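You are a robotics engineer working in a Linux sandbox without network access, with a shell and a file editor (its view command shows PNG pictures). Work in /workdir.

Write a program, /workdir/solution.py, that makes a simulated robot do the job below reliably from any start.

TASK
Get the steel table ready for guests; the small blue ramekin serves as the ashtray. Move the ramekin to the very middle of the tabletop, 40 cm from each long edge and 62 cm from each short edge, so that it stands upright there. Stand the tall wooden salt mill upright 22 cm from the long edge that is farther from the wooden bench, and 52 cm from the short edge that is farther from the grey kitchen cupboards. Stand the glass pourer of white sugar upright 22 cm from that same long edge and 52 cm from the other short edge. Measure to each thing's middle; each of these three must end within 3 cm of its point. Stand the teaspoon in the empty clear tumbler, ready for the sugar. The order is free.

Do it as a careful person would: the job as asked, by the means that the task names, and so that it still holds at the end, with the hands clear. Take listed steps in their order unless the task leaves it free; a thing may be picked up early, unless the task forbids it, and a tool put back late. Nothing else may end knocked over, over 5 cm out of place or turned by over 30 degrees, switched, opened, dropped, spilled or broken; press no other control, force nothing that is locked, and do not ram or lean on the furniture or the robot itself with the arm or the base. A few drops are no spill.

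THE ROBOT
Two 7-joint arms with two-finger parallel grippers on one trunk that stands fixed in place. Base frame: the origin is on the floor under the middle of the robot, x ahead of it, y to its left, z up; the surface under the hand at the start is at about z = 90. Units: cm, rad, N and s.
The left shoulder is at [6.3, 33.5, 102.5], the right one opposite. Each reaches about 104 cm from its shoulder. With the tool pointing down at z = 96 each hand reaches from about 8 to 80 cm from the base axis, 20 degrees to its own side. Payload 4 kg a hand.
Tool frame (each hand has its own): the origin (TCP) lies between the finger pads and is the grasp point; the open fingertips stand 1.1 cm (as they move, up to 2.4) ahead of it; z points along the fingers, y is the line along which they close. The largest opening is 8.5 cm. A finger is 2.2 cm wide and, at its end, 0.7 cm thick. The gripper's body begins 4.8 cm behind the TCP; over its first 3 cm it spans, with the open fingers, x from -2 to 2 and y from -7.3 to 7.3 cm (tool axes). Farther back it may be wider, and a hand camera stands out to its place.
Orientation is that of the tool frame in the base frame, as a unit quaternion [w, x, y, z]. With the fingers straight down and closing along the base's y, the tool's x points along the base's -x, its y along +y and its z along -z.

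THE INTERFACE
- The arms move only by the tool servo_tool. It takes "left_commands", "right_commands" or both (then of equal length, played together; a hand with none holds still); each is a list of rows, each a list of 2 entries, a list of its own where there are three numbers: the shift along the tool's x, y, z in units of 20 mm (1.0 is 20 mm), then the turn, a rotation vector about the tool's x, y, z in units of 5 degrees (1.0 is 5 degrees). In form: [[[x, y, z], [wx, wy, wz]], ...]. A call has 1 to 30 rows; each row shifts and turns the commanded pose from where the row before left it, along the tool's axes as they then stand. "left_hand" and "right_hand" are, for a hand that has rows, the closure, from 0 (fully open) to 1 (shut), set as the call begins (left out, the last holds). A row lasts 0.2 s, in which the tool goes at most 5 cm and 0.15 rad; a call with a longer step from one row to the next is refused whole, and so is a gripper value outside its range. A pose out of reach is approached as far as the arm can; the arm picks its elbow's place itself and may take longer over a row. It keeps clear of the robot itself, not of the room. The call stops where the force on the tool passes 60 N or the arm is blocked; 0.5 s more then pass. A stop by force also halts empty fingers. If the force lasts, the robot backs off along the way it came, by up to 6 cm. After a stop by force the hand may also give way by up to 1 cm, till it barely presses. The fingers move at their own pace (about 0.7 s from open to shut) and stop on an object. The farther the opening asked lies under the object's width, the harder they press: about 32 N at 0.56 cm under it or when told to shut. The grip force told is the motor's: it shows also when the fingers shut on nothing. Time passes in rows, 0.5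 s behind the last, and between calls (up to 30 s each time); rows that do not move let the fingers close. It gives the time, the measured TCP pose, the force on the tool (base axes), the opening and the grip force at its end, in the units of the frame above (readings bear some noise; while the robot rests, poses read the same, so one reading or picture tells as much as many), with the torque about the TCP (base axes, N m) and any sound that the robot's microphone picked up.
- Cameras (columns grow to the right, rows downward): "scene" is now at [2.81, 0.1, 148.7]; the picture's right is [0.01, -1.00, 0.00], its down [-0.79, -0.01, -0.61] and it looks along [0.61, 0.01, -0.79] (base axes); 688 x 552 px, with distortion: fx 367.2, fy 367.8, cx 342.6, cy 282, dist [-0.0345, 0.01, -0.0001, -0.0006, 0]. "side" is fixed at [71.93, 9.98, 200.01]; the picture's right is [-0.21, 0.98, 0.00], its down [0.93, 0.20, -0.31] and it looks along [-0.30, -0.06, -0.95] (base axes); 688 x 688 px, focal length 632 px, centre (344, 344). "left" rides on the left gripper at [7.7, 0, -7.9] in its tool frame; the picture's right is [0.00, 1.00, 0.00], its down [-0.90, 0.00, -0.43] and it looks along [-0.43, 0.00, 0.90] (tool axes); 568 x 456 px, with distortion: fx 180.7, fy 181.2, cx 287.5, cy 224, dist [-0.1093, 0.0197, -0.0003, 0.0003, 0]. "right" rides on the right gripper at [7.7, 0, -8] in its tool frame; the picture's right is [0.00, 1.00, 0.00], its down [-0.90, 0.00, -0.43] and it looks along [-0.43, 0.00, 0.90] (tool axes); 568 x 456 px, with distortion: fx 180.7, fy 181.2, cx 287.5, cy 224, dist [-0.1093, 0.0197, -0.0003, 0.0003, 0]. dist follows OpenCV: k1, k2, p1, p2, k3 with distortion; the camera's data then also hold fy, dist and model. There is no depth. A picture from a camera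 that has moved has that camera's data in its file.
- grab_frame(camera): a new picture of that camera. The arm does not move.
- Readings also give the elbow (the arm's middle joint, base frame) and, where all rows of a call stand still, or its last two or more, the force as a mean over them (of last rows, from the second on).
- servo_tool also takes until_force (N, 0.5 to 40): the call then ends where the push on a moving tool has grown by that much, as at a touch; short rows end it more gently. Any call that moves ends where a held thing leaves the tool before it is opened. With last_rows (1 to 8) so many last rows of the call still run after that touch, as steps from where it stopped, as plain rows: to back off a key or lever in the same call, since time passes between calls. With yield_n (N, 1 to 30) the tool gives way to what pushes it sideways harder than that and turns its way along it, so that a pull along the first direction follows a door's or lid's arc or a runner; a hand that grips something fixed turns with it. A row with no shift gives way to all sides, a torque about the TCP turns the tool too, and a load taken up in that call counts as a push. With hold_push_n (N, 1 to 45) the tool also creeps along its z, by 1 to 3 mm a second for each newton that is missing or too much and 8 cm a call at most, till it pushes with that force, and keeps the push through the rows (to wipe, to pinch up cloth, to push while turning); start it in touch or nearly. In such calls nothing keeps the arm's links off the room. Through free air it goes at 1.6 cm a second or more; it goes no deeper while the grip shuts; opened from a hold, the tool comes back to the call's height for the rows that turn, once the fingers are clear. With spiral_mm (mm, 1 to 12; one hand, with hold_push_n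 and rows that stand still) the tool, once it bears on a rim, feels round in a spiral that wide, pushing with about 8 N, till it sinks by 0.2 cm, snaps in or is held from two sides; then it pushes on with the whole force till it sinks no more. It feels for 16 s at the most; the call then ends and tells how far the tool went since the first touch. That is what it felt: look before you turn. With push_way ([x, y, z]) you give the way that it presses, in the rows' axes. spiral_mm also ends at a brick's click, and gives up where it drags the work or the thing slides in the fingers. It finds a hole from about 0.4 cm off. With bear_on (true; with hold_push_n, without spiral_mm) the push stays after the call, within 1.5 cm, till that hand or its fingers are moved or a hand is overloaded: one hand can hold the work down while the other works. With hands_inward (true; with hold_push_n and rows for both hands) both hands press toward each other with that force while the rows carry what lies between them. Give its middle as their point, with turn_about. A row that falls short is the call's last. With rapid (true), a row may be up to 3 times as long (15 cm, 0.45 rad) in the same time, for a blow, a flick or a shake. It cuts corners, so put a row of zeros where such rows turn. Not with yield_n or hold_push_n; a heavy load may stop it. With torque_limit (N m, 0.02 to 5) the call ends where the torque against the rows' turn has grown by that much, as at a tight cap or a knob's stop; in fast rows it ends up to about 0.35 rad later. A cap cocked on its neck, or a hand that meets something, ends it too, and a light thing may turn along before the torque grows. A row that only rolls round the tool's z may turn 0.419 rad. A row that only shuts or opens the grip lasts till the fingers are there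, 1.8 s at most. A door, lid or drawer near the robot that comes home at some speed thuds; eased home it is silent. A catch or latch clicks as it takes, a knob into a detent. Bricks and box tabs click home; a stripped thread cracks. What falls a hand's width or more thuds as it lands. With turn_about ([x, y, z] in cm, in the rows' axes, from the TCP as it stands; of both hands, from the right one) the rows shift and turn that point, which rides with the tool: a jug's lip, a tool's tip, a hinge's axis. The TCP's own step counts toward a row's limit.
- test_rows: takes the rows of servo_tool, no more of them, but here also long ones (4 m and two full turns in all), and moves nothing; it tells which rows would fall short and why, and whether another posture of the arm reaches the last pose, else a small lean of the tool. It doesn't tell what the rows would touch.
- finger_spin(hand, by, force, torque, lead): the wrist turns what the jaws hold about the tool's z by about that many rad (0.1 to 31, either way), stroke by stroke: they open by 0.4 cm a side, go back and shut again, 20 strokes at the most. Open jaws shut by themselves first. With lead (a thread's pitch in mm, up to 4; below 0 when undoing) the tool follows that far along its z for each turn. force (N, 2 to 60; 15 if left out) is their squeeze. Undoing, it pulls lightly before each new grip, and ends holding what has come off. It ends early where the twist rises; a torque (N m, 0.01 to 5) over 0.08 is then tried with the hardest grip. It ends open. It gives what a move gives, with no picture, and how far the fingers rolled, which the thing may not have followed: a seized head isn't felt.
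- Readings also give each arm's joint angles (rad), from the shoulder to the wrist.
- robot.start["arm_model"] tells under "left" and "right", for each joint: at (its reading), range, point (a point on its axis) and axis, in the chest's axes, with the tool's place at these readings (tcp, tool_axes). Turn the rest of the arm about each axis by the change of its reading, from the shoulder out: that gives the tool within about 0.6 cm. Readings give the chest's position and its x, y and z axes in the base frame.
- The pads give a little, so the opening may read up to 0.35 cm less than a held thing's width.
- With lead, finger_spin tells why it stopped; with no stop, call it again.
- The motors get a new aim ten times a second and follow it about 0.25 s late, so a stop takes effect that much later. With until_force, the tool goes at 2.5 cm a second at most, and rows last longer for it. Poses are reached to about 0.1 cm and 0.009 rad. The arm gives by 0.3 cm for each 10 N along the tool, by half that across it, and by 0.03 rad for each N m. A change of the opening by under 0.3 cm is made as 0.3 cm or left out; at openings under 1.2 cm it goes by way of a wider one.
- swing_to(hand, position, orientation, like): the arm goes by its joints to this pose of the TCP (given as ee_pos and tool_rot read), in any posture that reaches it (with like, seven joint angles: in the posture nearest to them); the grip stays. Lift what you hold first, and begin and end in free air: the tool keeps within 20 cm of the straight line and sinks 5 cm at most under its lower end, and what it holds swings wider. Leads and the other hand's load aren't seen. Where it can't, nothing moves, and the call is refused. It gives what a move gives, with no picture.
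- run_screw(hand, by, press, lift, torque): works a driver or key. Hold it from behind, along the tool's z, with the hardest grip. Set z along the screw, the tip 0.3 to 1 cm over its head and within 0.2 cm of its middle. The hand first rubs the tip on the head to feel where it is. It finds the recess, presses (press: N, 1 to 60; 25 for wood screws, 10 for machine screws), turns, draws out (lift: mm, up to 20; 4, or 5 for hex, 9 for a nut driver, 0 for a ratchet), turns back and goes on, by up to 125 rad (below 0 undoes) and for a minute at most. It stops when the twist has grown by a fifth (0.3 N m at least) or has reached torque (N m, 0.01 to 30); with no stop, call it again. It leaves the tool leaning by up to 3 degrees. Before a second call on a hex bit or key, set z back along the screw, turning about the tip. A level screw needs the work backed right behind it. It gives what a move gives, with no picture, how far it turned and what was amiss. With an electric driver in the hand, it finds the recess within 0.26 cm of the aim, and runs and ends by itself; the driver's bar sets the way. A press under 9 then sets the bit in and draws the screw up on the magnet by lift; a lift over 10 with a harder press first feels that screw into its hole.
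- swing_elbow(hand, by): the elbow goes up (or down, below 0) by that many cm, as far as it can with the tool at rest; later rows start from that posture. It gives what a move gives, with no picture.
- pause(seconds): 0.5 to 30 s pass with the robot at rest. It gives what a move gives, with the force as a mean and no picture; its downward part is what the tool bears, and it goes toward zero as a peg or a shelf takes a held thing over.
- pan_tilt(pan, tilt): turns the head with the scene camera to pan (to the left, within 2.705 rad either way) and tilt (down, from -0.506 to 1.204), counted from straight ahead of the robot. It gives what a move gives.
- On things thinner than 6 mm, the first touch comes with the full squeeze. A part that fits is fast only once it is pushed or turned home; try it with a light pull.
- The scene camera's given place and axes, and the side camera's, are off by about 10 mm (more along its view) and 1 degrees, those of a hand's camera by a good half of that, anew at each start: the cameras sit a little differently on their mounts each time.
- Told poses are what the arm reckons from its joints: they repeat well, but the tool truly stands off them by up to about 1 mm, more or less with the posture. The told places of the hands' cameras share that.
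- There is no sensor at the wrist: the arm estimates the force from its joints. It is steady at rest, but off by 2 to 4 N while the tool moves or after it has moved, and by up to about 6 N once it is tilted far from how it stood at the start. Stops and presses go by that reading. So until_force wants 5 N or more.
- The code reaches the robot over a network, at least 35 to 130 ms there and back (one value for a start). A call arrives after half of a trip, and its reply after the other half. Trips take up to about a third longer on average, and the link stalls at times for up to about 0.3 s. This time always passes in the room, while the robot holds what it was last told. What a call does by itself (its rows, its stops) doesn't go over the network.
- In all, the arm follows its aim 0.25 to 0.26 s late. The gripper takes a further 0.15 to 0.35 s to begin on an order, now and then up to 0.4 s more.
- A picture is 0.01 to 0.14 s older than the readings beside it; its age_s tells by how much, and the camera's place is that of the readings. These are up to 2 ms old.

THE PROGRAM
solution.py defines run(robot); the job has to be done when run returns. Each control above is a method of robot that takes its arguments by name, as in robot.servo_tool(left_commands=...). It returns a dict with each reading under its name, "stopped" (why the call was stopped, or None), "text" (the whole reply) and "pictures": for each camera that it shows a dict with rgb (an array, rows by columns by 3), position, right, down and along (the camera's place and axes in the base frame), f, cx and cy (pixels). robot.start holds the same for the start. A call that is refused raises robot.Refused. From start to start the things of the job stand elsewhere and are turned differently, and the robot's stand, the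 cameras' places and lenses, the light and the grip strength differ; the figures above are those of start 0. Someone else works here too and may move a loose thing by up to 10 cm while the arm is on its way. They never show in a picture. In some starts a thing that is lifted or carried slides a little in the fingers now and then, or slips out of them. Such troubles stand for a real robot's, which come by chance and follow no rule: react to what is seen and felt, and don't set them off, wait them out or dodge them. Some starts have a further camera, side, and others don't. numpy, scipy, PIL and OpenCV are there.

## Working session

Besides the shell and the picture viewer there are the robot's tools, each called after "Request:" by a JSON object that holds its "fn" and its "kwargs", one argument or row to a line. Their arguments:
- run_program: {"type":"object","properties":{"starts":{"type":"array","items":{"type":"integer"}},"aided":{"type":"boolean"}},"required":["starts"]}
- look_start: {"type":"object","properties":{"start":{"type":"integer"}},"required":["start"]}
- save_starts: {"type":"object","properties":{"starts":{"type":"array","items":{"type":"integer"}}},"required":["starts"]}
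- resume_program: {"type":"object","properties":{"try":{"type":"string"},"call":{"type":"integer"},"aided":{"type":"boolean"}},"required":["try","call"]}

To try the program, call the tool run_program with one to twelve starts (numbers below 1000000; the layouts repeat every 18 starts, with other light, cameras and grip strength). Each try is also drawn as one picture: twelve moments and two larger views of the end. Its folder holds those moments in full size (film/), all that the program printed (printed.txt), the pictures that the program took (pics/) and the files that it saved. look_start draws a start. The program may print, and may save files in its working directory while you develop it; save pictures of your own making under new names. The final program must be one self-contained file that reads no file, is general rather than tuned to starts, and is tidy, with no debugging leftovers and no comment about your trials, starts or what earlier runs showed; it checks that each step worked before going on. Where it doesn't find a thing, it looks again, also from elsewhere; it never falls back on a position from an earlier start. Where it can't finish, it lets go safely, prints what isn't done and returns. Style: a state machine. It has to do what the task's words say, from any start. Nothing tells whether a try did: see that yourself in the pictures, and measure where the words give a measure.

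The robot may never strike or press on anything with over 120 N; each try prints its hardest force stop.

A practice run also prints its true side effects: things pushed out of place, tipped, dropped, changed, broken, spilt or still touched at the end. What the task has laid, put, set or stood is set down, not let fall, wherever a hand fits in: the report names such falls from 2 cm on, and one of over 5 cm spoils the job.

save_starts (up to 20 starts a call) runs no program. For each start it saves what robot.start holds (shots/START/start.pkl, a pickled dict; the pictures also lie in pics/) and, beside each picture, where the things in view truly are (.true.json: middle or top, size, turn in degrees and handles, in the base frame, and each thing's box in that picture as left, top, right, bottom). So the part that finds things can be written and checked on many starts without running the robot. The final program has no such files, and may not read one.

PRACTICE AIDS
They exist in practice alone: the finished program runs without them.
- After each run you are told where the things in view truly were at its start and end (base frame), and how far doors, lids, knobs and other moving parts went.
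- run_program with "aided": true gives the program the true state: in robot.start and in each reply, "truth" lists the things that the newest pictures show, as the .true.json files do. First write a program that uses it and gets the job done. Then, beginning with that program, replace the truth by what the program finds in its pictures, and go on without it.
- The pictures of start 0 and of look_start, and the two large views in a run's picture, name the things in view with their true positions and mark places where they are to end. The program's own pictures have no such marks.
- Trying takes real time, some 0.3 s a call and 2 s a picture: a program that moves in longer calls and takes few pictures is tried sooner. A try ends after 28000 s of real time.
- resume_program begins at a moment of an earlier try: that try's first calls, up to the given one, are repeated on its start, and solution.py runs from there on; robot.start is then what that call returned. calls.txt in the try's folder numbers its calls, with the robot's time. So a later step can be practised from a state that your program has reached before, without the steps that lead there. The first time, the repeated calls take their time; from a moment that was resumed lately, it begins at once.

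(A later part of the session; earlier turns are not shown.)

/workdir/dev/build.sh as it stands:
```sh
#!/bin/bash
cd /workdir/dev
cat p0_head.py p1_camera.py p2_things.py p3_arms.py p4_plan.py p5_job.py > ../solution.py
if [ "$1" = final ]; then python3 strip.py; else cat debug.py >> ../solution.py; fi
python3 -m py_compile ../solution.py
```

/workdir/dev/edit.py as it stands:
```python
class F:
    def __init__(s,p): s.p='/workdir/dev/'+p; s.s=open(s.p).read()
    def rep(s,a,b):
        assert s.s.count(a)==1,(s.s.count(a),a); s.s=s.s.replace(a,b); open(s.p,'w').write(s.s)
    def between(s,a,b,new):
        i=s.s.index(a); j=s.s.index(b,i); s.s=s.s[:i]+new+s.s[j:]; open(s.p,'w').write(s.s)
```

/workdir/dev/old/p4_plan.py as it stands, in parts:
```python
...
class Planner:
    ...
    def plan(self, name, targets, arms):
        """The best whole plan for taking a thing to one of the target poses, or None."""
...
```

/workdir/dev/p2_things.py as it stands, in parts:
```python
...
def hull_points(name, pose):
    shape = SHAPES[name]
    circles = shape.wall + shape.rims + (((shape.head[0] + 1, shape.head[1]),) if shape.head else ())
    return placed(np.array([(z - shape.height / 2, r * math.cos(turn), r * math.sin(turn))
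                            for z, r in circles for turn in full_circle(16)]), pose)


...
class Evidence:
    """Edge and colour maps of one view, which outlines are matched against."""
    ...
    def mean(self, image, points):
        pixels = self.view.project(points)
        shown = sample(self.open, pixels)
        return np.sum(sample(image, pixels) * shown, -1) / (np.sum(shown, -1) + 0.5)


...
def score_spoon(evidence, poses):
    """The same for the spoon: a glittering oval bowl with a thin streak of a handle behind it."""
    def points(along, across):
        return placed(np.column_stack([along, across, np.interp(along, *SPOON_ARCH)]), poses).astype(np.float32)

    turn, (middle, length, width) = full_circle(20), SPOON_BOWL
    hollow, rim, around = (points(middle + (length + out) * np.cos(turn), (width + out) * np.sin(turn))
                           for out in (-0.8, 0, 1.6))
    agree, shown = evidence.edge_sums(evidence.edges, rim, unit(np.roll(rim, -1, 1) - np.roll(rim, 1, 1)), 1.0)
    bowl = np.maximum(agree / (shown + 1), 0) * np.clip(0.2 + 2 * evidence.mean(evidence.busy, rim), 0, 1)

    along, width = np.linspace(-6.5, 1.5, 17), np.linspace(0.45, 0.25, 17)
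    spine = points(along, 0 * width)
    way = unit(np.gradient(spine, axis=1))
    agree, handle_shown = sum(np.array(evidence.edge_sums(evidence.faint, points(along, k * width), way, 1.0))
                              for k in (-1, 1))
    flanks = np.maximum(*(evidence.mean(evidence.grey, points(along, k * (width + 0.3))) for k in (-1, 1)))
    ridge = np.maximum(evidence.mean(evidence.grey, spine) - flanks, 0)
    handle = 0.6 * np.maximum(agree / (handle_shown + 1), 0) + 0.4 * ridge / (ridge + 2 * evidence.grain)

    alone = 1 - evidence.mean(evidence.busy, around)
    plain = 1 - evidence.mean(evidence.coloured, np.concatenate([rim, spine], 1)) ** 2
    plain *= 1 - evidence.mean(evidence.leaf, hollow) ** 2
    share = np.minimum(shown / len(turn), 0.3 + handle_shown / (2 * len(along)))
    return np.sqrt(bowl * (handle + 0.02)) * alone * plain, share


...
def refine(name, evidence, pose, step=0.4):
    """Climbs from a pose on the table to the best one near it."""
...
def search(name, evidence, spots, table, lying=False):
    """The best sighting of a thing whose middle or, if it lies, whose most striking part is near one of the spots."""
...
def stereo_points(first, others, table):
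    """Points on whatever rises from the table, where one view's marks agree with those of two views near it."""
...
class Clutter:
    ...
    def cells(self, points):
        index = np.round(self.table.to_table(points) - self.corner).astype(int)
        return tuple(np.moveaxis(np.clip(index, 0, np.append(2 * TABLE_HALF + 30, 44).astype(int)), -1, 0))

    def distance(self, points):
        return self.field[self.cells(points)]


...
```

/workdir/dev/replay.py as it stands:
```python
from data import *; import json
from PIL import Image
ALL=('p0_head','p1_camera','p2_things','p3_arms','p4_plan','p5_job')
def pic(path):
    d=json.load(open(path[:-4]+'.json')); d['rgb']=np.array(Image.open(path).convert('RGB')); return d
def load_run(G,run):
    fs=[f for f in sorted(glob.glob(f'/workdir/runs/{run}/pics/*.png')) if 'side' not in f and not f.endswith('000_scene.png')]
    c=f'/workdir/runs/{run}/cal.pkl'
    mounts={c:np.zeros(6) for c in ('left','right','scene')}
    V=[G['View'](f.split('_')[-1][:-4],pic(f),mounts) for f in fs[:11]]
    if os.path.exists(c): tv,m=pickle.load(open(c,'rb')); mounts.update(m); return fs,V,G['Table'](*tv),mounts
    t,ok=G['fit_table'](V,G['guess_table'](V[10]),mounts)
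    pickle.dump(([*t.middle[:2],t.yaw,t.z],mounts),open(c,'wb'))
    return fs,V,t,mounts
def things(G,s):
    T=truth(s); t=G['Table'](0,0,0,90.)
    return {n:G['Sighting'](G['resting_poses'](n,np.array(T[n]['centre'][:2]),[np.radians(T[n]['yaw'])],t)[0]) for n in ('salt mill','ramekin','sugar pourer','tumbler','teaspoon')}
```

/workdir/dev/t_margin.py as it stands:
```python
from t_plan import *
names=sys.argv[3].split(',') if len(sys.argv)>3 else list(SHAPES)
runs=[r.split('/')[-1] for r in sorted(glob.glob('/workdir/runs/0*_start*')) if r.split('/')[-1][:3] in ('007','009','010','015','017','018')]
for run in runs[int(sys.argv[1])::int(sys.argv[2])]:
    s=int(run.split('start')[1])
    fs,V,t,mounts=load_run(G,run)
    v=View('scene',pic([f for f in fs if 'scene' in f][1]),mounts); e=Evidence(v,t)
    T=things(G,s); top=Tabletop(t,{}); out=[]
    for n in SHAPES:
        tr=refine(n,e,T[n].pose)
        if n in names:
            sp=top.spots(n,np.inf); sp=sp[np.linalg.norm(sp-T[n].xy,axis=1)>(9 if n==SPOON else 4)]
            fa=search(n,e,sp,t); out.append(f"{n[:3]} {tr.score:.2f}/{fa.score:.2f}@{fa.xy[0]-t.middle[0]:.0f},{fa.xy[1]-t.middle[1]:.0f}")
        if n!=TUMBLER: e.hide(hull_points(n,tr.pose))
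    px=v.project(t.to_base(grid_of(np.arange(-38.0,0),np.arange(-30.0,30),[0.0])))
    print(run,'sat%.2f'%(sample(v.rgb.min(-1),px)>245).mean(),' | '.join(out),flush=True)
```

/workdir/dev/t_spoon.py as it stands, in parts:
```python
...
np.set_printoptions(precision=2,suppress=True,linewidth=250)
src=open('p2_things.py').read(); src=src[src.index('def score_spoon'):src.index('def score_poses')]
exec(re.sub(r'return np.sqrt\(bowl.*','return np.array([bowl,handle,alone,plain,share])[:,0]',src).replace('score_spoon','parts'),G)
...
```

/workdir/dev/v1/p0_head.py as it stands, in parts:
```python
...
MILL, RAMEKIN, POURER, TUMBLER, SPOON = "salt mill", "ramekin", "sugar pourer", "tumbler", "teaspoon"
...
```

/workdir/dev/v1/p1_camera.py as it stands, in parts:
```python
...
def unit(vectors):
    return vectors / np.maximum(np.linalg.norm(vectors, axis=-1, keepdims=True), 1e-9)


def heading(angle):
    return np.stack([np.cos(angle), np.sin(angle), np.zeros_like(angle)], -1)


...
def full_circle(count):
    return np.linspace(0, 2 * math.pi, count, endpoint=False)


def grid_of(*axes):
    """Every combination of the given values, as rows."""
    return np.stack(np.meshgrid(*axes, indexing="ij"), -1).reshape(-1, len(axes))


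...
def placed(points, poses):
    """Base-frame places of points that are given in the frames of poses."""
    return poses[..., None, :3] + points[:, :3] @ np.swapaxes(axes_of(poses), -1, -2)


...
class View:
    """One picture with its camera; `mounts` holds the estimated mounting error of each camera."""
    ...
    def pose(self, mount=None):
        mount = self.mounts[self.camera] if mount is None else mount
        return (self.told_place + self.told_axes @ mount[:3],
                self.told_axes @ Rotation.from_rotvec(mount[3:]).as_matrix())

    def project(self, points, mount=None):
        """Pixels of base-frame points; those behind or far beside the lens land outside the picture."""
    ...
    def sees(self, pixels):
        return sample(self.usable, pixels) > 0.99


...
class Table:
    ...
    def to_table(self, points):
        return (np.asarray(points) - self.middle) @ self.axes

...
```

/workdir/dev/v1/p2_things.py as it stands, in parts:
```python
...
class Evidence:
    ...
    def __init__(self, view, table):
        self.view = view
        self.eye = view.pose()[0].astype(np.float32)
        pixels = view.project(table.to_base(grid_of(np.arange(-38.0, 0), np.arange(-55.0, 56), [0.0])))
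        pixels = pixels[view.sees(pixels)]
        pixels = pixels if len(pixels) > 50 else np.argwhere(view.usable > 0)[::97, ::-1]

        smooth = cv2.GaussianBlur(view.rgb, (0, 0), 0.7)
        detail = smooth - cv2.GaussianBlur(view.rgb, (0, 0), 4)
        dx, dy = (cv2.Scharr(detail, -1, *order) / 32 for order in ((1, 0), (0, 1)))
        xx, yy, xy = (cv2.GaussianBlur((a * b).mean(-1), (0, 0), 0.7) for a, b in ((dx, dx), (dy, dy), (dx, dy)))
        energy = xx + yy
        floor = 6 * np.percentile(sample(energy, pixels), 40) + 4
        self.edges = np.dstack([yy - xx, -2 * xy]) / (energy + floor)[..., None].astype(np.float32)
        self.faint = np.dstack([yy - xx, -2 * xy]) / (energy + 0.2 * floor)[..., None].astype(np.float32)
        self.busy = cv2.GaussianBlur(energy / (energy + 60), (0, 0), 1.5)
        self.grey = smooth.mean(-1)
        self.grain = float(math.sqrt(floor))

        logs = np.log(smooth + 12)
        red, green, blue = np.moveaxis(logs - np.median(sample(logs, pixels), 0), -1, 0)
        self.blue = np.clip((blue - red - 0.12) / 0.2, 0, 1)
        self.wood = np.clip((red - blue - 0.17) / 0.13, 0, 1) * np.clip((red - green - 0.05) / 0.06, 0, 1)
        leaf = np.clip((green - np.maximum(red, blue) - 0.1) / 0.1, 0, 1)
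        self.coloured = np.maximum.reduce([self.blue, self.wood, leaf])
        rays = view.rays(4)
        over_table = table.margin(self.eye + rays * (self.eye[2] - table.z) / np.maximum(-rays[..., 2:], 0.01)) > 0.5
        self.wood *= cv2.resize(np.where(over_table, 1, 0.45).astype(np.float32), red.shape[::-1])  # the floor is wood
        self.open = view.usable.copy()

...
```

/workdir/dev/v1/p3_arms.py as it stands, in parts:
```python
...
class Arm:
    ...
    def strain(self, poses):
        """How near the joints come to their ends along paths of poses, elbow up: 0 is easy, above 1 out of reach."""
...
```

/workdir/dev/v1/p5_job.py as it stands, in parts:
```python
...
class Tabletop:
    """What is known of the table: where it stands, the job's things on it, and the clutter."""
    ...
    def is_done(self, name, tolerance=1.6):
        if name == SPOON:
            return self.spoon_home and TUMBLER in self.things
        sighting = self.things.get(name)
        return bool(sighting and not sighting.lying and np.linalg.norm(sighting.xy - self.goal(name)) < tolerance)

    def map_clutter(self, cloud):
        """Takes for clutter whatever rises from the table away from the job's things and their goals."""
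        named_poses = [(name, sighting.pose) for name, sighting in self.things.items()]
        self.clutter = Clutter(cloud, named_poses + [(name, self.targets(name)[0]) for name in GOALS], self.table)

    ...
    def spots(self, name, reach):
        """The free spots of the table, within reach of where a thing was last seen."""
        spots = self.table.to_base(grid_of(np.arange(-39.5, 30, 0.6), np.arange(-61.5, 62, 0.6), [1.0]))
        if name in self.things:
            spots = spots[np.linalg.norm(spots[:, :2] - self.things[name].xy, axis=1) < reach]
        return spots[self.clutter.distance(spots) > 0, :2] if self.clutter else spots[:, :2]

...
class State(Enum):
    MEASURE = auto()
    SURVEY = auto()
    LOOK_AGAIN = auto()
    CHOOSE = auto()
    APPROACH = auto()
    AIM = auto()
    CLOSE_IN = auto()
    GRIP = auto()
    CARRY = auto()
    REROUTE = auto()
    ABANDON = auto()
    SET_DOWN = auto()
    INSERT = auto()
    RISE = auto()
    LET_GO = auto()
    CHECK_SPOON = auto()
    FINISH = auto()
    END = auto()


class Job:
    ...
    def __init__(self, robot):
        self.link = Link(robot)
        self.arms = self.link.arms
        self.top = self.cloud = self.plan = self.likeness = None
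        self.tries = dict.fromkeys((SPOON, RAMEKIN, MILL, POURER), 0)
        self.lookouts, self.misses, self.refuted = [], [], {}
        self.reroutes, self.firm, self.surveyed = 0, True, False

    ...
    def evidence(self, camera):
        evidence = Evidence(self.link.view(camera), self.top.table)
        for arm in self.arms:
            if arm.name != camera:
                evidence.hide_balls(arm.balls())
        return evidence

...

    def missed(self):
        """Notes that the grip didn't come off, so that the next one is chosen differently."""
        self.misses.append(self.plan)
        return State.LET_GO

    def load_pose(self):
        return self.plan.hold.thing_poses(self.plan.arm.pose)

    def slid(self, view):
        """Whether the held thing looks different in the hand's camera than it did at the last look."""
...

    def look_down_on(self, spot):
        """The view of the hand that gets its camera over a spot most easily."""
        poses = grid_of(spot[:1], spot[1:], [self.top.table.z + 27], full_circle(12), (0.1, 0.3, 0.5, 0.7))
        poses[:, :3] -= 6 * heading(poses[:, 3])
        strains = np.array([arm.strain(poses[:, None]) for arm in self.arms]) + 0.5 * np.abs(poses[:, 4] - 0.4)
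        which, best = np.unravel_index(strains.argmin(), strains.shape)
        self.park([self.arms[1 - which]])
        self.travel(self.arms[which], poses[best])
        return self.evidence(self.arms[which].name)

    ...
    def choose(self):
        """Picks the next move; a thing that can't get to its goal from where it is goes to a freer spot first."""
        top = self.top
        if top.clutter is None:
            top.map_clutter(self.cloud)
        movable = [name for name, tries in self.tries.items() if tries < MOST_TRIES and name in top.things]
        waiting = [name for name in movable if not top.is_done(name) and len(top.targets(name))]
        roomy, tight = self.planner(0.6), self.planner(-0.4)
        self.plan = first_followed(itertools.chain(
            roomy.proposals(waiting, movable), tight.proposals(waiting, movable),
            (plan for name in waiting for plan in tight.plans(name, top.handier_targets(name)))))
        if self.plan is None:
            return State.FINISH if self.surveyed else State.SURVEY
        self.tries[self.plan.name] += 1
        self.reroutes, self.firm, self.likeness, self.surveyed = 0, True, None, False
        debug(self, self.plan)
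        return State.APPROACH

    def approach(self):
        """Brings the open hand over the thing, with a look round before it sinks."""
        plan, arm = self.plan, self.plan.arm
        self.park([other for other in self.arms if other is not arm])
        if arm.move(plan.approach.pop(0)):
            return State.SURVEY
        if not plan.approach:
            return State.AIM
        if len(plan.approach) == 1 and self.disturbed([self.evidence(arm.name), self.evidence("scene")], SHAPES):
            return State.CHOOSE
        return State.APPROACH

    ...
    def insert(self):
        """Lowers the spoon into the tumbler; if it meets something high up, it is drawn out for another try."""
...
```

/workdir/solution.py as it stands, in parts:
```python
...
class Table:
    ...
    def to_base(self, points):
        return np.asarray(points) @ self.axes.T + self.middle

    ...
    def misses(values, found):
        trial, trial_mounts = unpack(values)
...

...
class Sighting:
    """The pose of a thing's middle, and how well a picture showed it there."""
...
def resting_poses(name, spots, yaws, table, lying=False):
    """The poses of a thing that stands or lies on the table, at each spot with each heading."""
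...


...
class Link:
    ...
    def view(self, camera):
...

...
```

View /tmp/a.png

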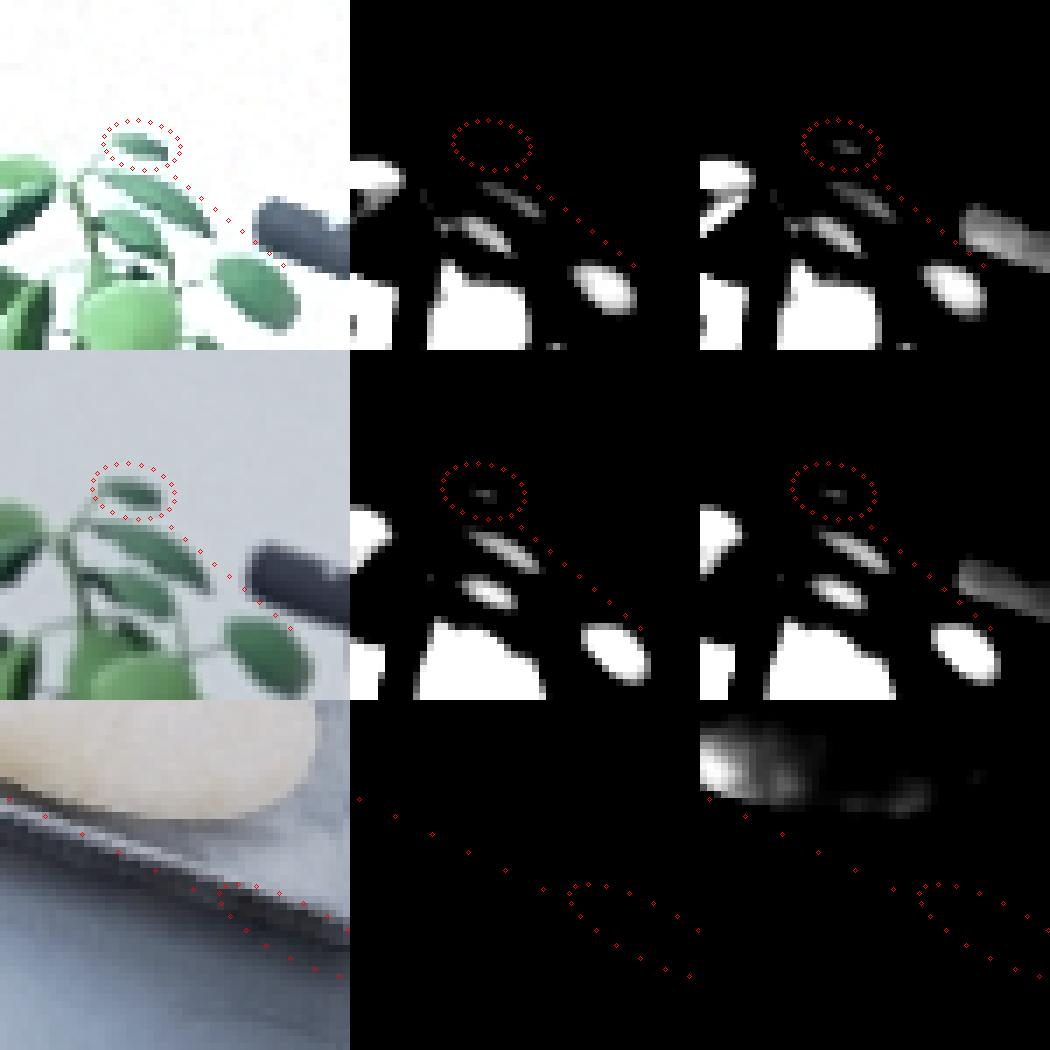

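```bash
cd /workdir/dev; cp v1/p2_things.py p2_things.py; python3 - <<'E'
from edit import F
f=F('p2_things.py')
f.rep("""        self.coloured = np.maximum.reduce([self.blue, self.wood, leaf])
""","""        self.coloured = np.maximum.reduce([self.blue, self.wood, leaf])
        self.foliage = np.minimum(5 * cv2.GaussianBlur(leaf, (0, 0), 8), 1)  # also covers the small leaves between
""")
f.rep("""    alone = 1 - evidence.mean(evidence.busy, around)
""","""    alone = (1 - evidence.mean(evidence.busy, around)) * (1 - evidence.mean(evidence.foliage, spine))
""")
E
export OMP_NUM_THREADS=1 OPENBLAS_NUM_THREADS=1
(timeout 570 python3 t_margin.py 0 2 teaspoon > /tmp/n0.txt 2>&1 & timeout 570 python3 t_margin.py 1 2 teaspoon > /tmp/n1.txt 2>&1; wait); sort /tmp/n0.txt /tmp/n1.txt | sed 's/_start/:/; s/sat0.00 //; s/tea //' | paste - - - -
```

```text
007:36 0.62/0.38@14,35	007:37 0.53/0.43@4,-56	007:38 0.50/0.36@-5,-17	007:39 0.57/0.36@-30,-58
007:40 0.60/0.39@-2,-48	007:41 0.66/0.37@5,-56	007:42 0.70/0.38@-3,-17	007:43 0.61/0.39@-3,-17
007:44 0.61/0.38@14,36	007:45 0.62/0.39@-29,-46	007:46 0.61/0.37@-40,-54	007:47 0.53/0.37@-3,-17
009:48 sat0.58 0.45/0.37@-3,-17	009:49 0.65/0.39@4,-56	009:50 0.61/0.39@-15,-56	009:51 0.55/0.38@-3,-16
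009:52 0.59/0.36@-3,-17	009:53 0.54/0.37@-2,-51	009:54 0.55/0.36@-3,-17	009:55 sat0.01 0.52/0.36@4,-56
009:56 0.54/0.35@-39,-55	009:57 0.57/0.37@-3,-22	009:58 0.58/0.39@4,-57	009:59 0.62/0.37@-3,-17
010:60 0.68/0.38@-3,-17	010:61 0.69/0.39@4,-57	010:62 sat0.31 0.66/0.36@-3,-17	010:63 0.62/0.44@-40,-54
010:64 0.66/0.40@-15,-53	010:65 0.55/0.40@4,-57	010:66 0.49/0.44@-3,-47	010:67 0.62/0.36@-3,-17
010:68 0.56/0.37@-15,-56	010:69 0.62/0.37@-3,-17	010:70 0.57/0.35@-3,-16	010:71 0.57/0.34@-6,-52
015:72 0.52/0.36@-3,-17	015:73 0.49/0.37@5,-56	015:74 0.53/0.35@-5,-17	015:75 sat0.01 0.55/0.41@-24,-55
015:76 0.55/0.40@4,-57	015:77 0.63/0.38@5,-57	015:78 0.66/0.36@-3,-17	015:79 0.68/0.38@-3,-49
015:80 0.62/0.40@-3,-17	015:81 0.63/0.40@-29,-46	015:82 0.64/0.42@-16,-53	015:83 0.50/0.35@-30,-46
017:84 0.52/0.42@-3,-17	017:85 0.66/0.39@4,-56	017:86 0.59/0.38@-15,-56	017:87 0.59/0.36@-3,-16
017:88 0.56/0.37@-3,-17	017:89 0.60/0.38@-6,-52	017:90 0.60/0.38@-3,-17	017:91 0.54/0.37@4,-58
017:92 0.52/0.37@-4,-17	017:93 0.58/0.38@-3,-21	017:94 0.50/0.35@5,-56	017:95 0.63/0.38@15,36
018:100 0.65/0.38@31,-50	018:101 0.58/0.39@8,23	018:102 0.49/0.35@-3,-17	018:103 0.66/0.39@5,-56
018:104 sat0.61 0.44/0.32@14,35	018:105 0.50/0.34@4,-57	018:106 0.59/0.36@-3,-17	018:107 0.56/0.39@-39,-54
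018:96 0.66/0.34@-3,-16	018:97 0.64/0.39@-3,-17	018:98 0.64/0.36@-3,-17	018:99 0.62/0.40@-29,-46
```

```bash
cd /workdir/dev; python3 - <<'E'
from edit import F
f=F('p5_job.py')
f.rep("""    CHOOSE = auto()
""","""    CHOOSE = auto()
    DOUBT = auto()
""")
f.rep("""        self.lookouts, self.misses, self.refuted = [], [], {}
""","""        self.lookouts, self.misses, self.refuted, self.doubted = [], [], {}, set()
""")
f.rep("""            return State.FINISH if self.surveyed else State.SURVEY
""","""            return State.DOUBT if self.surveyed else State.SURVEY
""")
f.rep("""    def approach(self):
""","""    def doubt(self):
        \"\"\"With no move left, what isn't done may have been seen wrongly; once, a hand has to find it anew.\"\"\"
        names = {name for name in self.tries if not self.top.is_done(name)}
        if SPOON in names:
            names.add(TUMBLER)
        names &= self.top.things.keys() - self.doubted
        self.doubted |= names
        self.refuted.update({name: self.top.things[name].xy for name in names})
        return State.SURVEY if names else State.FINISH

    def approach(self):
""")
f.between("    def look_down_on(self, spot):","        which, best =",'''    def look_down_on(self, spot):
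        """The view of the hand that gets its camera over a spot most easily, or else as near as it can."""
        shorts, yaws, leans = grid_of((0, 10, 20, 30), full_circle(12), (0.1, 0.3, 0.5, 0.7)).T
        places = np.append(spot - shorts[:, None] * unit(spot), np.full((len(yaws), 1), self.top.table.z + 27), 1)
        poses = np.column_stack([places - 6 * heading(yaws), yaws, leans])
        strains = np.array([arm.strain(poses[:, None]) for arm in self.arms]) + 0.5 * np.abs(leans - 0.4) + shorts / 12
''')
E
grep -n "def look_down_on" -A14 p5_job.py; grep -n "def look_again" -A12 p5_job.py
cat > t_foliage.py <<'E'
from t_plan import *
runs=[r.split('/')[-1] for r in sorted(glob.glob('/workdir/runs/0*_start*')) if r.split('/')[-1][:3] in ('017','018')]+['009_start48','010_start62']
for run in runs[int(sys.argv[1])::2]:
    s=int(run.split('start')[1]); fs,V,t,mounts=load_run(G,run); T=things(G,s); out=[]; worst=1
    for f in fs:
        if 'scene' in f: continue
        v=View(f.split('_')[-1][:-4],pic(f),mounts)
        near=[n for n in (SPOON,TUMBLER) if np.linalg.norm(v.told_place-T[n].pose[:3])<42 and v.sees(v.project(T[n].pose[None,:3]))[0]]
        if not near: continue
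        e=Evidence(v,t)
        if SPOON in near:
            a=refine(SPOON,e,T[SPOON].pose); fo=e.foliage; e.foliage=0*fo; b=refine(SPOON,e,T[SPOON].pose); e.foliage=fo
            if b.score>0.35: out.append('%.2f'%a.score+('(%.2f)'%b.score if b.score-a.score>0.01 else ''))
        if TUMBLER in near: worst=min(worst,1-float(e.mean(e.foliage,hull_points(TUMBLER,T[TUMBLER].pose)[None].astype(np.float32))[0]))
    print(run,'tumbler factor %.2f'%worst,*out[:14],flush=True)
E
export OMP_NUM_THREADS=1 OPENBLAS_NUM_THREADS=1
(timeout 560 python3 t_foliage.py 0 > /tmp/n0.txt 2>&1 & timeout 560 python3 t_foliage.py 1 > /tmp/n1.txt 2>&1; wait); sort /tmp/n0.txt /tmp/n1.txt
```

```text
255:    def look_down_on(self, spot):
256-        """The view of the hand that gets its camera over a spot most easily, or else as near as it can."""
257-        shorts, yaws, leans = grid_of((0, 10, 20, 30), full_circle(12), (0.1, 0.3, 0.5, 0.7)).T
258-        places = np.append(spot - shorts[:, None] * unit(spot), np.full((len(yaws), 1), self.top.table.z + 27), 1)
259-        poses = np.column_stack([places - 6 * heading(yaws), yaws, leans])
260-        strains = np.array([arm.strain(poses[:, None]) for arm in self.arms]) + 0.5 * np.abs(leans - 0.4) + shorts / 12
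261-        which, best = np.unravel_index(strains.argmin(), strains.shape)
262-        self.park([self.arms[1 - which]])
263-        self.travel(self.arms[which], poses[best])
264-        return self.evidence(self.arms[which].name)
265-
266-    # -- states
267-
268-    def measure(self):
269-        """Finds the tabletop, the cameras' mounting errors and the clutter from a few views of each hand."""
300:    def look_again(self):
301-        """Looks for what is missing with a hand's camera, from over one spot after another."""
302-        top, evidence = self.top, self.look_down_on(self.lookouts.pop(0))
303-        for name in top.things.keys() - {TUMBLER}:
304-            evidence.hide(hull_points(name, top.things[name].pose))
305-        top.things.update(top.look_for(top.missing, [evidence]))
306-        if top.missing and self.lookouts:
307-            return State.LOOK_AGAIN
308-        self.park(self.arms)
309-        return State.CHOOSE
310-
311-    def choose(self):
312-        """Picks the next move; a thing that can't get to its goal from where it is goes to a freer spot first."""
009_start48 tumbler factor 1.00 0.39 0.41 0.46 0.52 0.48 0.45 0.47 0.48 0.50 0.50 0.63 0.55 0.49
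010_start62 tumbler factor 0.98 0.64 0.74 0.80 0.76 0.59
017_start84 tumbler factor 1.00 0.43 0.50 0.57 0.59
017_start85 tumbler factor 1.00 0.47 0.59 0.64 0.73 0.79 0.70 0.56
017_start86 tumbler factor 1.00 0.44 0.35
017_start87 tumbler factor 1.00 0.69 0.69
017_start88 tumbler factor 1.00 0.60 0.68 0.72 0.73 0.75 0.71 0.50 0.57 0.62 0.67 0.71 0.60
017_start89 tumbler factor 1.00 0.61 0.60 0.59 0.66 0.76 0.67 0.57
017_start90 tumbler factor 1.00 0.49 0.63 0.61
017_start91 tumbler factor 1.00 0.42 0.49 0.49
017_start92 tumbler factor 1.00 0.51 0.52 0.55 0.56 0.55 0.53
017_start93 tumbler factor 1.00 0.69 0.70 0.72 0.67 0.66 0.67 0.69 0.66 0.61 0.49 0.44
017_start94 tumbler factor 1.00 0.42 0.67 0.65 0.63 0.66 0.72 0.56
017_start95 tumbler factor 0.98 0.61 0.61 0.44 0.63 0.60 0.64 0.76 0.65
018_start100 tumbler factor 1.00 0.53 0.60 0.63 0.71 0.64
018_start101 tumbler factor 1.00 0.38 0.56 0.54 0.49 0.54 0.41
018_start102 tumbler factor 1.00 0.41 0.51 0.48 0.55 0.64 0.60
018_start103 tumbler factor 1.00 0.47 0.56 0.60 0.73 0.79 0.73 0.62
018_start104 tumbler factor 1.00 0.46 0.56 0.50 0.44
018_start105 tumbler factor 1.00 0.67 0.67 0.67 0.62 0.50
018_start106 tumbler factor 1.00 0.61 0.55 0.70 0.73 0.71 0.75 0.71 0.59 0.60 0.65 0.74 0.70
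018_start107 tumbler factor 0.99 0.61 0.52 0.55 0.65 0.74 0.69 0.56
018_start96 tumbler factor 0.96 0.65 0.62 0.61 0.70 0.70 0.75
018_start97 tumbler factor 1.00 0.51 0.68 0.69 0.75 0.61
018_start98 tumbler factor 0.98 0.68 0.75 0.80 0.74 0.71 0.36
018_start99 tumbler factor 1.00 0.50 0.52 0.63 0.71
```

```bash
cd /workdir/dev; python3 - <<'E'
from edit import F
f=F('p5_job.py')
f.between("    def missed(self):","    def load_pose(self):",'''    def missed(self):
        """Notes that the grip didn't come off, so that the next one differs; every third time it distrusts the spot."""
        name = self.plan.name
        self.misses.append(self.plan)
        if sum(miss.name == name for miss in self.misses) % 3 == 0:
            self.refuted[name] = self.top.things[name].xy
        return State.LET_GO

''')
f.rep("""        places = np.append(spot - shorts[:, None] * unit(spot), np.full((len(yaws), 1), self.top.table.z + 27), 1)
""","""        places = np.insert(spot - np.outer(shorts, unit(spot)), 2, self.top.table.z + 27, axis=1)
""")
E
grep -n "self.missed()" -B4 p5_job.py | grep -v debug | head -60
cat > falsehook.py <<'E'


_look_for = Tabletop.look_for
_HAND_SAW = []
def _false_look(self, names, evidences, reach=np.inf):
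    seen = _look_for(self, names, evidences, reach)
    if SPOON in names and not _HAND_SAW and reach == np.inf:
        if evidences[0].view.camera == "scene":
            seen[SPOON] = Sighting(resting_poses(SPOON, self.table.to_base([18.6, 44.8, 0])[:2], [0.8], self.table)[0], 0.45)
        elif SPOON in seen:
            _HAND_SAW.append(1)
    return seen
Tabletop.look_for = _false_look
E
./build.sh && cat falsehook.py >> ../solution.py && python3 -m py_compile ../solution.py && echo built
```

```text
371-        """Brings the fingertips near the thing and looks whether it is still there."""
372-        plan, arm, top = self.plan, self.plan.arm, self.top
373-        arm.set_opening(OPENINGS[plan.name])
374-        if arm.move(backed_off(plan.grasp, LAST_LOOK), 1.5):
375:            return self.missed()
376-        sighting = top.look_for([plan.name], [self.evidence(arm.name)], 12).get(plan.name)
377-        if sighting is None or sighting.differs(top.things[plan.name], 1.1):
378-            top.things[plan.name] = sighting or top.things[plan.name]
379:            return self.missed()
--
388-        else:
389-            arm.move(plan.grasp, 0.5, until_force=9)
391-        if np.linalg.norm(arm.pose[:3] - plan.grasp[:3]) > 0.9:
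392:            return self.missed()
393-        arm.set_opening(0)
395-        if not self.holding():
396:            return self.missed()
built
```

Request:
{"fn": "run_program", "kwargs": {
  "starts": [104,48,97,87]
}}

```text
start 104: the program ran to its end; ended at 289 s after 174 calls; force stops 0; side effects: none; picture: runs/019_start104/film.png
truly, at the start (base frame, cm): ramekin middle [36.3, 25.9, 92.3], turned 140.0 degrees; steel table top [70.0, 0.0, 90.0], turned -90.0 degrees; salt mill middle [51.9, -9.3, 99.0], turned 29.0 degrees; sugar pourer middle [53.0, 22.0, 96.7], turned -105.0 degrees; teaspoon middle [37.2, 8.3, 90.7], turned -142.0 degrees; tumbler middle [52.5, -48.8, 94.6], turned -93.0 degrees; basil sprig middle [61.2, 36.3, 99.7], turned -111.0 degrees; basil sprig middle [57.0, 42.6, 98.9], turned -85.0 degrees; basil sprig middle [60.3, 45.4, 99.9], turned -103.0 degrees; basil sprig middle [67.7, 39.4, 98.6], turned -92.0 degrees
truly, at the end (base frame, cm): ramekin middle [70.4, 0.7, 92.3], turned 148.0 degrees; steel table top [70.0, 0.0, 90.0], turned -90.0 degrees; salt mill middle [52.0, 10.0, 99.0], turned 29.0 degrees; sugar pourer middle [52.3, -9.7, 96.7], turned -105.0 degrees; teaspoon middle [53.3, -47.9, 96.7], turned -137.0 degrees; tumbler middle [52.5, -48.8, 94.6], turned -93.0 degrees; basil sprig middle [60.3, 45.4, 99.9], turned -103.0 degrees; basil sprig middle [57.0, 42.6, 98.9], turned -85.0 degrees
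truly, parts that move: kitchen scale tare button slides from 0 (shut) to 2 (open) mm: -0 at the start, -0 to -0 on the way, -0 at the end
The table is ready.

start 48: the program ran to its end; ended at 357 s after 198 calls; force stops 0; side effects: none; picture: runs/019_start48/film.png
truly, at the start (base frame, cm): ramekin middle [37.2, 30.6, 92.3], turned -165.0 degrees; steel table top [70.0, 0.0, 90.0], turned -90.0 degrees; salt mill middle [43.8, -4.2, 99.0], turned 101.0 degrees; sugar pourer middle [48.7, 20.9, 96.7], turned -92.0 degrees; teaspoon middle [35.6, 8.8, 90.7], turned 166.0 degrees; tumbler middle [46.9, -41.9, 94.6], turned 167.0 degrees; basil sprig middle [61.2, 36.3, 99.7], turned -111.0 degrees; basil sprig middle [57.0, 42.6, 98.9], turned -85.0 degrees; basil sprig middle [60.3, 45.4, 99.9], turned -103.0 degrees; basil sprig middle [67.7, 39.4, 98.6], turned -92.0 degrees
truly, at the end (base frame, cm): ramekin middle [70.5, 0.5, 92.3], turned -170.0 degrees; steel table top [70.0, 0.0, 90.0], turned -90.0 degrees; salt mill middle [52.2, 10.3, 99.0], turned 101.0 degrees; sugar pourer middle [51.8, -8.9, 96.7], turned -100.0 degrees; teaspoon middle [46.9, -43.2, 96.7], turned 104.0 degrees; tumbler middle [46.9, -41.9, 94.6], turned 167.0 degrees; basil sprig middle [60.3, 45.4, 99.9], turned -103.0 degrees; basil sprig middle [57.0, 42.6, 98.9], turned -85.0 degrees
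truly, parts that move: kitchen scale tare button slides from 0 (shut) to 2 (open) mm: -0 at the start, -0 to -0 on the way, -0 at the end
The table is ready.

start 97: the program ran to its end; ended at 434 s after 245 calls; force stops 0; side effects: none; picture: runs/019_start97/film.png
truly, at the start (base frame, cm): ramekin middle [46.0, 7.8, 92.3], turned 9.0 degrees; steel table top [65.0, -5.0, 90.0], turned -90.0 degrees; salt mill middle [43.9, -22.5, 99.0], turned -48.0 degrees; sugar pourer middle [35.4, 30.0, 96.7], turned 107.0 degrees; teaspoon middle [41.2, -3.6, 90.7], turned 0.0 degrees; tumbler middle [29.8, -33.6, 94.6], turned 167.0 degrees; basil sprig middle [56.2, 31.3, 99.7], turned -111.0 degrees; basil sprig middle [52.0, 37.6, 98.9], turned -85.0 degrees; basil sprig middle [62.7, 34.4, 98.6], turned -92.0 degrees; basil sprig middle [55.3, 40.4, 99.9], turned -103.0 degrees; serving spoon middle [68.1, 19.9, 95.5], turned -87.0 degrees; flour bowl middle [68.5, 15.4, 94.0], turned -90.0 degrees; wide glass middle [57.5, 36.6, 95.0], turned -90.0 degrees
truly, at the end (base frame, cm): ramekin middle [65.2, -4.9, 92.3], turned -2.0 degrees; steel table top [65.0, -5.0, 90.0], turned -90.0 degrees; salt mill middle [47.1, 5.1, 99.0], turned -51.0 degrees; sugar pourer middle [47.1, -14.7, 96.7], turned 81.0 degrees; teaspoon middle [41.2, -3.6, 90.7], turned 0.0 degrees; tumbler middle [29.8, -33.6, 94.6], turned 167.0 degrees; basil sprig middle [55.3, 40.4, 99.9], turned -103.0 degrees; basil sprig middle [52.0, 37.6, 98.9], turned -85.0 degrees
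truly, parts that move: kitchen scale tare button slides from 0 (shut) to 2 (open) mm: -0 at the start, -0 to -0 on the way, -0 at the end
The sugar pourer slipped out of the fingers.
Not done: teaspoon

start 87: the program ran to its end; ended at 281 s after 164 calls; force stops 0; side effects: none; picture: runs/019_start87/film.png
truly, at the start (base frame, cm): ramekin middle [40.5, 31.6, 92.3], turned -50.0 degrees; steel table top [75.0, -5.0, 90.0], turned -90.0 degrees; salt mill middle [43.8, -38.1, 99.0], turned 22.0 degrees; sugar pourer middle [55.6, 16.0, 96.7], turned 29.0 degrees; teaspoon middle [44.7, 10.4, 90.7], turned 82.0 degrees; tumbler middle [55.9, -37.7, 94.6], turned 47.0 degrees; basil sprig middle [66.2, 31.3, 99.7], turned -111.0 degrees; basil sprig middle [62.0, 37.6, 98.9], turned -85.0 degrees
truly, at the end (base frame, cm): ramekin middle [75.4, -3.9, 92.3], turned -40.0 degrees; steel table top [75.0, -5.0, 90.0], turned -90.0 degrees; salt mill middle [56.9, 5.2, 99.0], turned 25.0 degrees; sugar pourer middle [57.2, -15.0, 96.7], turned 27.0 degrees; teaspoon middle [44.7, 10.4, 90.7], turned 82.0 degrees; tumbler middle [55.9, -37.7, 94.6], turned 47.0 degrees
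truly, parts that move: kitchen scale tare button slides from 0 (shut) to 2 (open) mm: -0 at the start, -0 to -0 on the way, -0 at the end
Not done: teaspoon
```

```bash
cd /workdir; for s in 97 87 104; do echo == $s; awk '/DOUBT/{p=1} p' runs/019_start$s/log.txt | cut -c1-230 | head -24; done; grep -n "debug(" dev/p5_job.py
```

```text
== 97
 349.9 #215 State.DOUBT 
 349.9 #215 State.SURVEY 
 349.9 #216 seen sal(47.4 5.0 s0.82) ram(65.4 -4.8 s0.63) sug(47.0 -14.5 s0.73) tum(30.0 -33.9 s0.81) teaNone 
 349.9 #216 State.LOOK_AGAIN 
 375.5 #219 seen tum(30.1 -33.8 s0.92) teaNone 
 375.5 #219 State.LOOK_AGAIN 
 383.1 #221 seen teaNone 
 383.1 #221 State.LOOK_AGAIN 
 388.3 #223 seen teaNone 
 388.3 #223 State.LOOK_AGAIN 
 395.1 #225 seen teaNone 
 395.1 #225 State.LOOK_AGAIN 
 404.6 #228 seen teaNone 
 404.6 #228 State.LOOK_AGAIN 
 414.2 #231 seen teaNone 
 414.2 #231 State.LOOK_AGAIN 
 417.8 #233 seen teaNone 
 417.8 #233 State.LOOK_AGAIN 
 421.4 #235 seen tea(70.1 26.5 85/0 s0.45) 
 433.4 #237 State.CHOOSE | J [-0.12 -0.15  0.68  1.42  0.12  1.63 -0.12] [-0.4  -0.12  0.48  1.42  0.06  1.62 -0.06]
 433.4 #237 State.DOUBT 
 433.4 #237 State.FINISH 
== 87
 263.6 #155 State.DOUBT 
 263.6 #155 State.SURVEY 
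 263.6 #156 seen sal(56.8 5.4 s0.83) ram(75.6 -3.6 s0.76) sug(57.1 -14.7 s0.75) tum(56.1 -37.6 s0.74) tea(45.1 11.0 81/0 s0.63) 
 263.6 #156 State.LOOK_AGAIN 
 275.8 #158 seen tum(55.8 -37.3 s0.91) tea(44.9 10.9 82/0 s0.47) 
 280.7 #159 State.CHOOSE | J [ 0.44 -0.27  0.99  1.42  0.31  1.67 -0.33] [-0.73 -0.09  0.2   1.4   0.02  1.64 -0.01]
 280.7 #159 State.DOUBT 
 280.7 #159 State.FINISH 
== 104
 198.9 #120 State.DOUBT 
 198.9 #120 State.SURVEY 
 198.9 #121 seen sal(52.1 10.1 s0.76) ram(70.6 1.0 s0.69) sug(51.5 -9.3 s0.70) tum(52.7 -48.7 s0.66) tea(37.8 8.7 221/0 s0.48) 
 198.9 #121 State.LOOK_AGAIN 
 210.9 #123 seen tum(52.4 -48.5 s0.93) tea(37.5 9.3 219/0 s0.45) 
 215.8 #124 State.CHOOSE | J [ 0.22 -0.22  0.89  1.44  0.22  1.64 -0.24] [-0.43 -0.12  0.46  1.43  0.06  1.61 -0.06]
 215.8 #124 test right every row is in reach 
 215.8 #124 PLAN teaspoon right lean 0 side -1 cost 17.1 grasp [38.87 10.38 92.36  0.68 -0.  ] release [ 52.7  -48.18  99.83   0.79   1.09] legs 6 top 19.1 
 215.8 #124 State.APPROACH 
 223.6 #125 State.APPROACH 
 227.0 #128 seen sal(52.1 10.3 s0.52) ram(70.6 0.9 s0.73) sug(51.4 -9.3 s0.69) tum(52.1 -49.2 s0.42) tea(37.7 8.7 221/0 s0.48) 
 227.0 #128 State.APPROACH 
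 229.8 #129 State.AIM | J [ 0.22 -0.22  0.89  1.44  0.22  1.64 -0.23] [ 0.64  0.65 -0.57  1.14  0.34  1.44 -0.48]
 229.8 #130 seen tea(36.9 8.3 218/0 s0.39) 
 229.8 #131 seen sal(51.9 10.3 s0.70) ram(70.6 0.9 s0.72) sug(51.5 -9.3 s0.70) tumNone 
 229.8 #131 State.CLOSE_IN 
 233.5 #134 seen tea(36.6 8.5 221/0 s0.41) 
 233.5 #134 State.GRIP 
 240.4 #136 down [38.23  9.36 92.36  0.66 -0.  ] | at [38.21  9.32 92.2   0.66 -0.  ] F [0.0, 0.0, 0.1] w 4.0
 241.8 #137 shut | at [38.25  9.32 92.37  0.66 -0.  ] F [0.2, 0.2, 2.3] w 0.76
 241.8 #138 like None 
 241.8 #138 State.CARRY 
 243.3 #139 leg None | at [38.17  9.36 94.19  0.66  0.  ] F [0.6, 0.1, -1.2] w 0.76
 243.3 #141 like 0.86 
135:        debug(None, "seen", {name: seen.get(name) for name in names})
143:        debug(None, "home", best_pose(SPOON, evidence, poses))
183:            debug(self, state)
235:        debug(self, "like", before and round(before.match(view), 2))
284:        debug(self, "table", table.middle, table.yaw, confirmed)
329:        debug(self, self.plan)
390:        debug(self, "down", plan.grasp)
394:        debug(self, "shut")
407:        debug(self, "leg", stopped)
433:        debug(self, self.plan)
448:            debug(self, "set", plan.release, touched)
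459:        debug(self, "set", plan.release, str(self.link.readings["stopped"]))
```

```bash
cd /workdir/dev; cat > t_look.py <<'E'
from t_plan import *
for run in sys.argv[1:]:
    s=int(run.split('start')[1]); fs,V,t,mounts=load_run(G,run); T=things(G,s)
    cloud=np.concatenate([stereo_points(V[4+k],[V[6+k],V[8+k]],t) for k in (0,1)])
    top=Tabletop(t,{n:v for n,v in T.items() if n!=SPOON}); top.map_clutter(cloud)
    H=placed(np.c_[np.linspace(-7,7,8),np.zeros((8,2))],T[SPOON].pose)
    print(run,'clutter distance along the true spoon',top.clutter.distance(H),'heights',top.clutter.heights[top.clutter.cells(H)[:2]])
    bare=Tabletop(t,{})
    for f in fs[11:]:
        if 'scene' in f: continue
        v=View(f.split('_')[-1][:-4],pic(f),mounts)
        if int(f.split('/')[-1][:3])<{97:235,87:170,104:130,48:150}[s] or v.told_place[2]<122: continue
        e=Evidence(v,t); tr=refine(SPOON,e,T[SPOON].pose)
        sp=bare.spots(SPOON,np.inf); sp=sp[np.linalg.norm(sp-T[SPOON].xy,axis=1)>9]; fa=search(SPOON,e,sp,t)
        print('  ',f.split('/')[-1],v.told_place,'true %.2f false %.2f'%(tr.score,fa.score),t.to_table(fa.pose[:3])[:2],flush=True)
E
export OMP_NUM_THREADS=1 OPENBLAS_NUM_THREADS=1
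(timeout 560 python3 t_look.py 019_start97 > /tmp/n0.txt 2>&1 & timeout 560 python3 t_look.py 019_start87 019_start104 019_start48 > /tmp/n1.txt 2>&1; wait); cat /tmp/n0.txt /tmp/n1.txt
```

```text
019_start97 clutter distance along the true spoon [10.  8.  6.  4.  2.  0.  0.  0.] heights [0 0 0 0 0 3 3 4]
   248_left.png [ 28.4 -31.2 127.9] true 0.00 false 0.40 [  4.2 -56.1]
   250_left.png [ 78.6  39.7 128.1] true 0.00 false 0.28 [  6.2 -11.8]
   253_left.png [ 34.2   8.9 127.7] true 0.69 false 0.41 [-32.7 -32.3]
   255_left.png [ 37.4 -16.1 127.7] true 0.23 false 0.39 [ -3.9 -16.9]
   258_left.png [ 35.8  34.2 127.8] true 0.00 false 0.33 [-39.4  31.2]
   262_right.png [ 34.7 -48.6 127.6] true 0.31 false 0.46 [ -2.8 -13.8]
   264_right.png [ 56.1 -46.9 127.7] true 0.20 false 0.35 [-39.7  18.8]
   266_right.png [ 56.4 -19.1 127.6] true 0.00 false 0.36 [ 3.2 46.9]
019_start87 clutter distance along the true spoon [12.1  9.8  8.1  6.4  4.2  2.8  1.4  0. ] heights [0 0 0 0 0 0 0 3]
   179_right.png [ 53.1 -37.4 127.2] true 0.48 false 0.47 [ 6.5 32.9]
019_start104 clutter distance along the true spoon [17.5 19.6 21.8 23.1 25.6 26.9 29.2 30.5] heights [0 0 0 0 0 0 0 0]
   142_right.png [ 49.6 -48.5 127.6] true 0.45 false 0.40 [ -3.1 -18.4]
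   180_right.png [ 52.2 -48.6 122. ] true 0.02 false 0.37 [ -6.9 -49.3]
   192_right.png [ 49.4 -48.5 127.6] true 0.03 false 0.42 [ -3.1 -18.4]
019_start48 clutter distance along the true spoon [20.6 22.4 22.8 24.7 26.2 28.2 29.8 31.8] heights [0 0 0 0 0 0 0 0]
   158_right.png [ 43.6 -42.  127.5] true 0.42 false 0.40 [ -2.9 -14.3]
   162_left.png [ 83.2  45.2 128.1] true 0.00 false 0.29 [ 29.1 -21.2]
   164_left.png [ 38.8  14.5 127.6] true 0.45 false 0.41 [12.7 34.5]
   215_right.png [ 43.5 -42.1 127.6] true 0.00 false 0.43 [ -3.  -14.4]
```

```bash
cd /workdir/dev; cat > t_blob.py <<'E'
from t_plan import *
runs=[r.split('/')[-1] for r in sorted(glob.glob('/workdir/runs/0*_start*')) if r.split('/')[-1][:3] in ('009','010','015','017','018')]
for run in runs[int(sys.argv[1])::2]:
    s=int(run.split('start')[1]); fs,V,t,mounts=load_run(G,run); T=things(G,s)
    if os.path.exists(f'cloud{s}.pkl'): cloud=pickle.load(open(f'cloud{s}.pkl','rb'))[1]
    else:
        cloud=np.concatenate([stereo_points(V[4+k],[V[6+k],V[8+k]],t) for k in (0,1)]); pickle.dump(([*t.middle[:2],t.yaw,t.z],cloud),open(f'cloud{s}.pkl','wb'))
    top=Tabletop(t,{n:v for n,v in T.items() if n!=SPOON}); top.map_clutter(cloud); H=top.clutter.heights
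    L,n=ndimage.label(ndimage.binary_dilation(H>0,iterations=2)); out=[]
    for k in range(1,n+1):
        m=(L==k)&(H>0); c=np.argwhere(m).mean(0)+top.clutter.corner[:2]
        if m.sum()<150: out.append('%s%d/h%d@%.0f,%.0f'%('SP ' if np.linalg.norm(c-t.to_table(T[SPOON].pose[:3])[:2])<9 else '',m.sum(),H[m].max(),*c))
    print(s,' | '.join(out),flush=True)
E
export OMP_NUM_THREADS=1 OPENBLAS_NUM_THREADS=1
(timeout 560 python3 t_blob.py 0 > /tmp/n0.txt 2>&1 & timeout 560 python3 t_blob.py 1 > /tmp/n1.txt 2>&1; wait); sort -n /tmp/n0.txt /tmp/n1.txt
```

```text
48 118/h5@23,8 | 29/h4@26,22
49 
50 
51 SP 39/h4@-30,21
52 41/h5@29,22
53 SP 24/h4@-29,11 | 129/h4@24,7 | 32/h4@28,22
54 
55 13/h15@-15,46
56 
57 SP 46/h4@-19,1
58 27/h4@29,22
59 SP 64/h4@-29,-20
60 
61 
62 SP 43/h3@-13,2 | 12/h15@-15,46
63 
64 
65 
66 
67 
68 
69 SP 50/h3@-29,19 | 27/h4@30,22
70 
71 SP 31/h3@-27,10
72 
73 
74 115/h4@21,8 | 24/h5@27,22
75 SP 58/h4@-18,1 | 143/h4@22,7 | 39/h4@28,21
76 
77 SP 50/h3@-28,-20
78 
79 SP 17/h4@-19,0
80 SP 30/h3@-13,1
81 
82 SP 26/h4@-24,3
83 
84 
85 
86 41/h4@29,21
87 SP 37/h4@-29,20 | 145/h5@23,12
88 
89 SP 40/h4@-27,9
90 
91 15/h16@-15,46 | 27/h5@28,21
92 
93 SP 73/h4@-18,1
94 
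95 SP 48/h4@-28,-20
96 
97 
98 SP 22/h4@-12,2
99 50/h4@28,21
100 33/h4@28,22
101 
102 
103 
104 145/h4@24,7
105 SP 34/h4@-30,20
106 
107 SP 24/h3@-27,11 | 109/h4@21,9 | 25/h5@26,22
```

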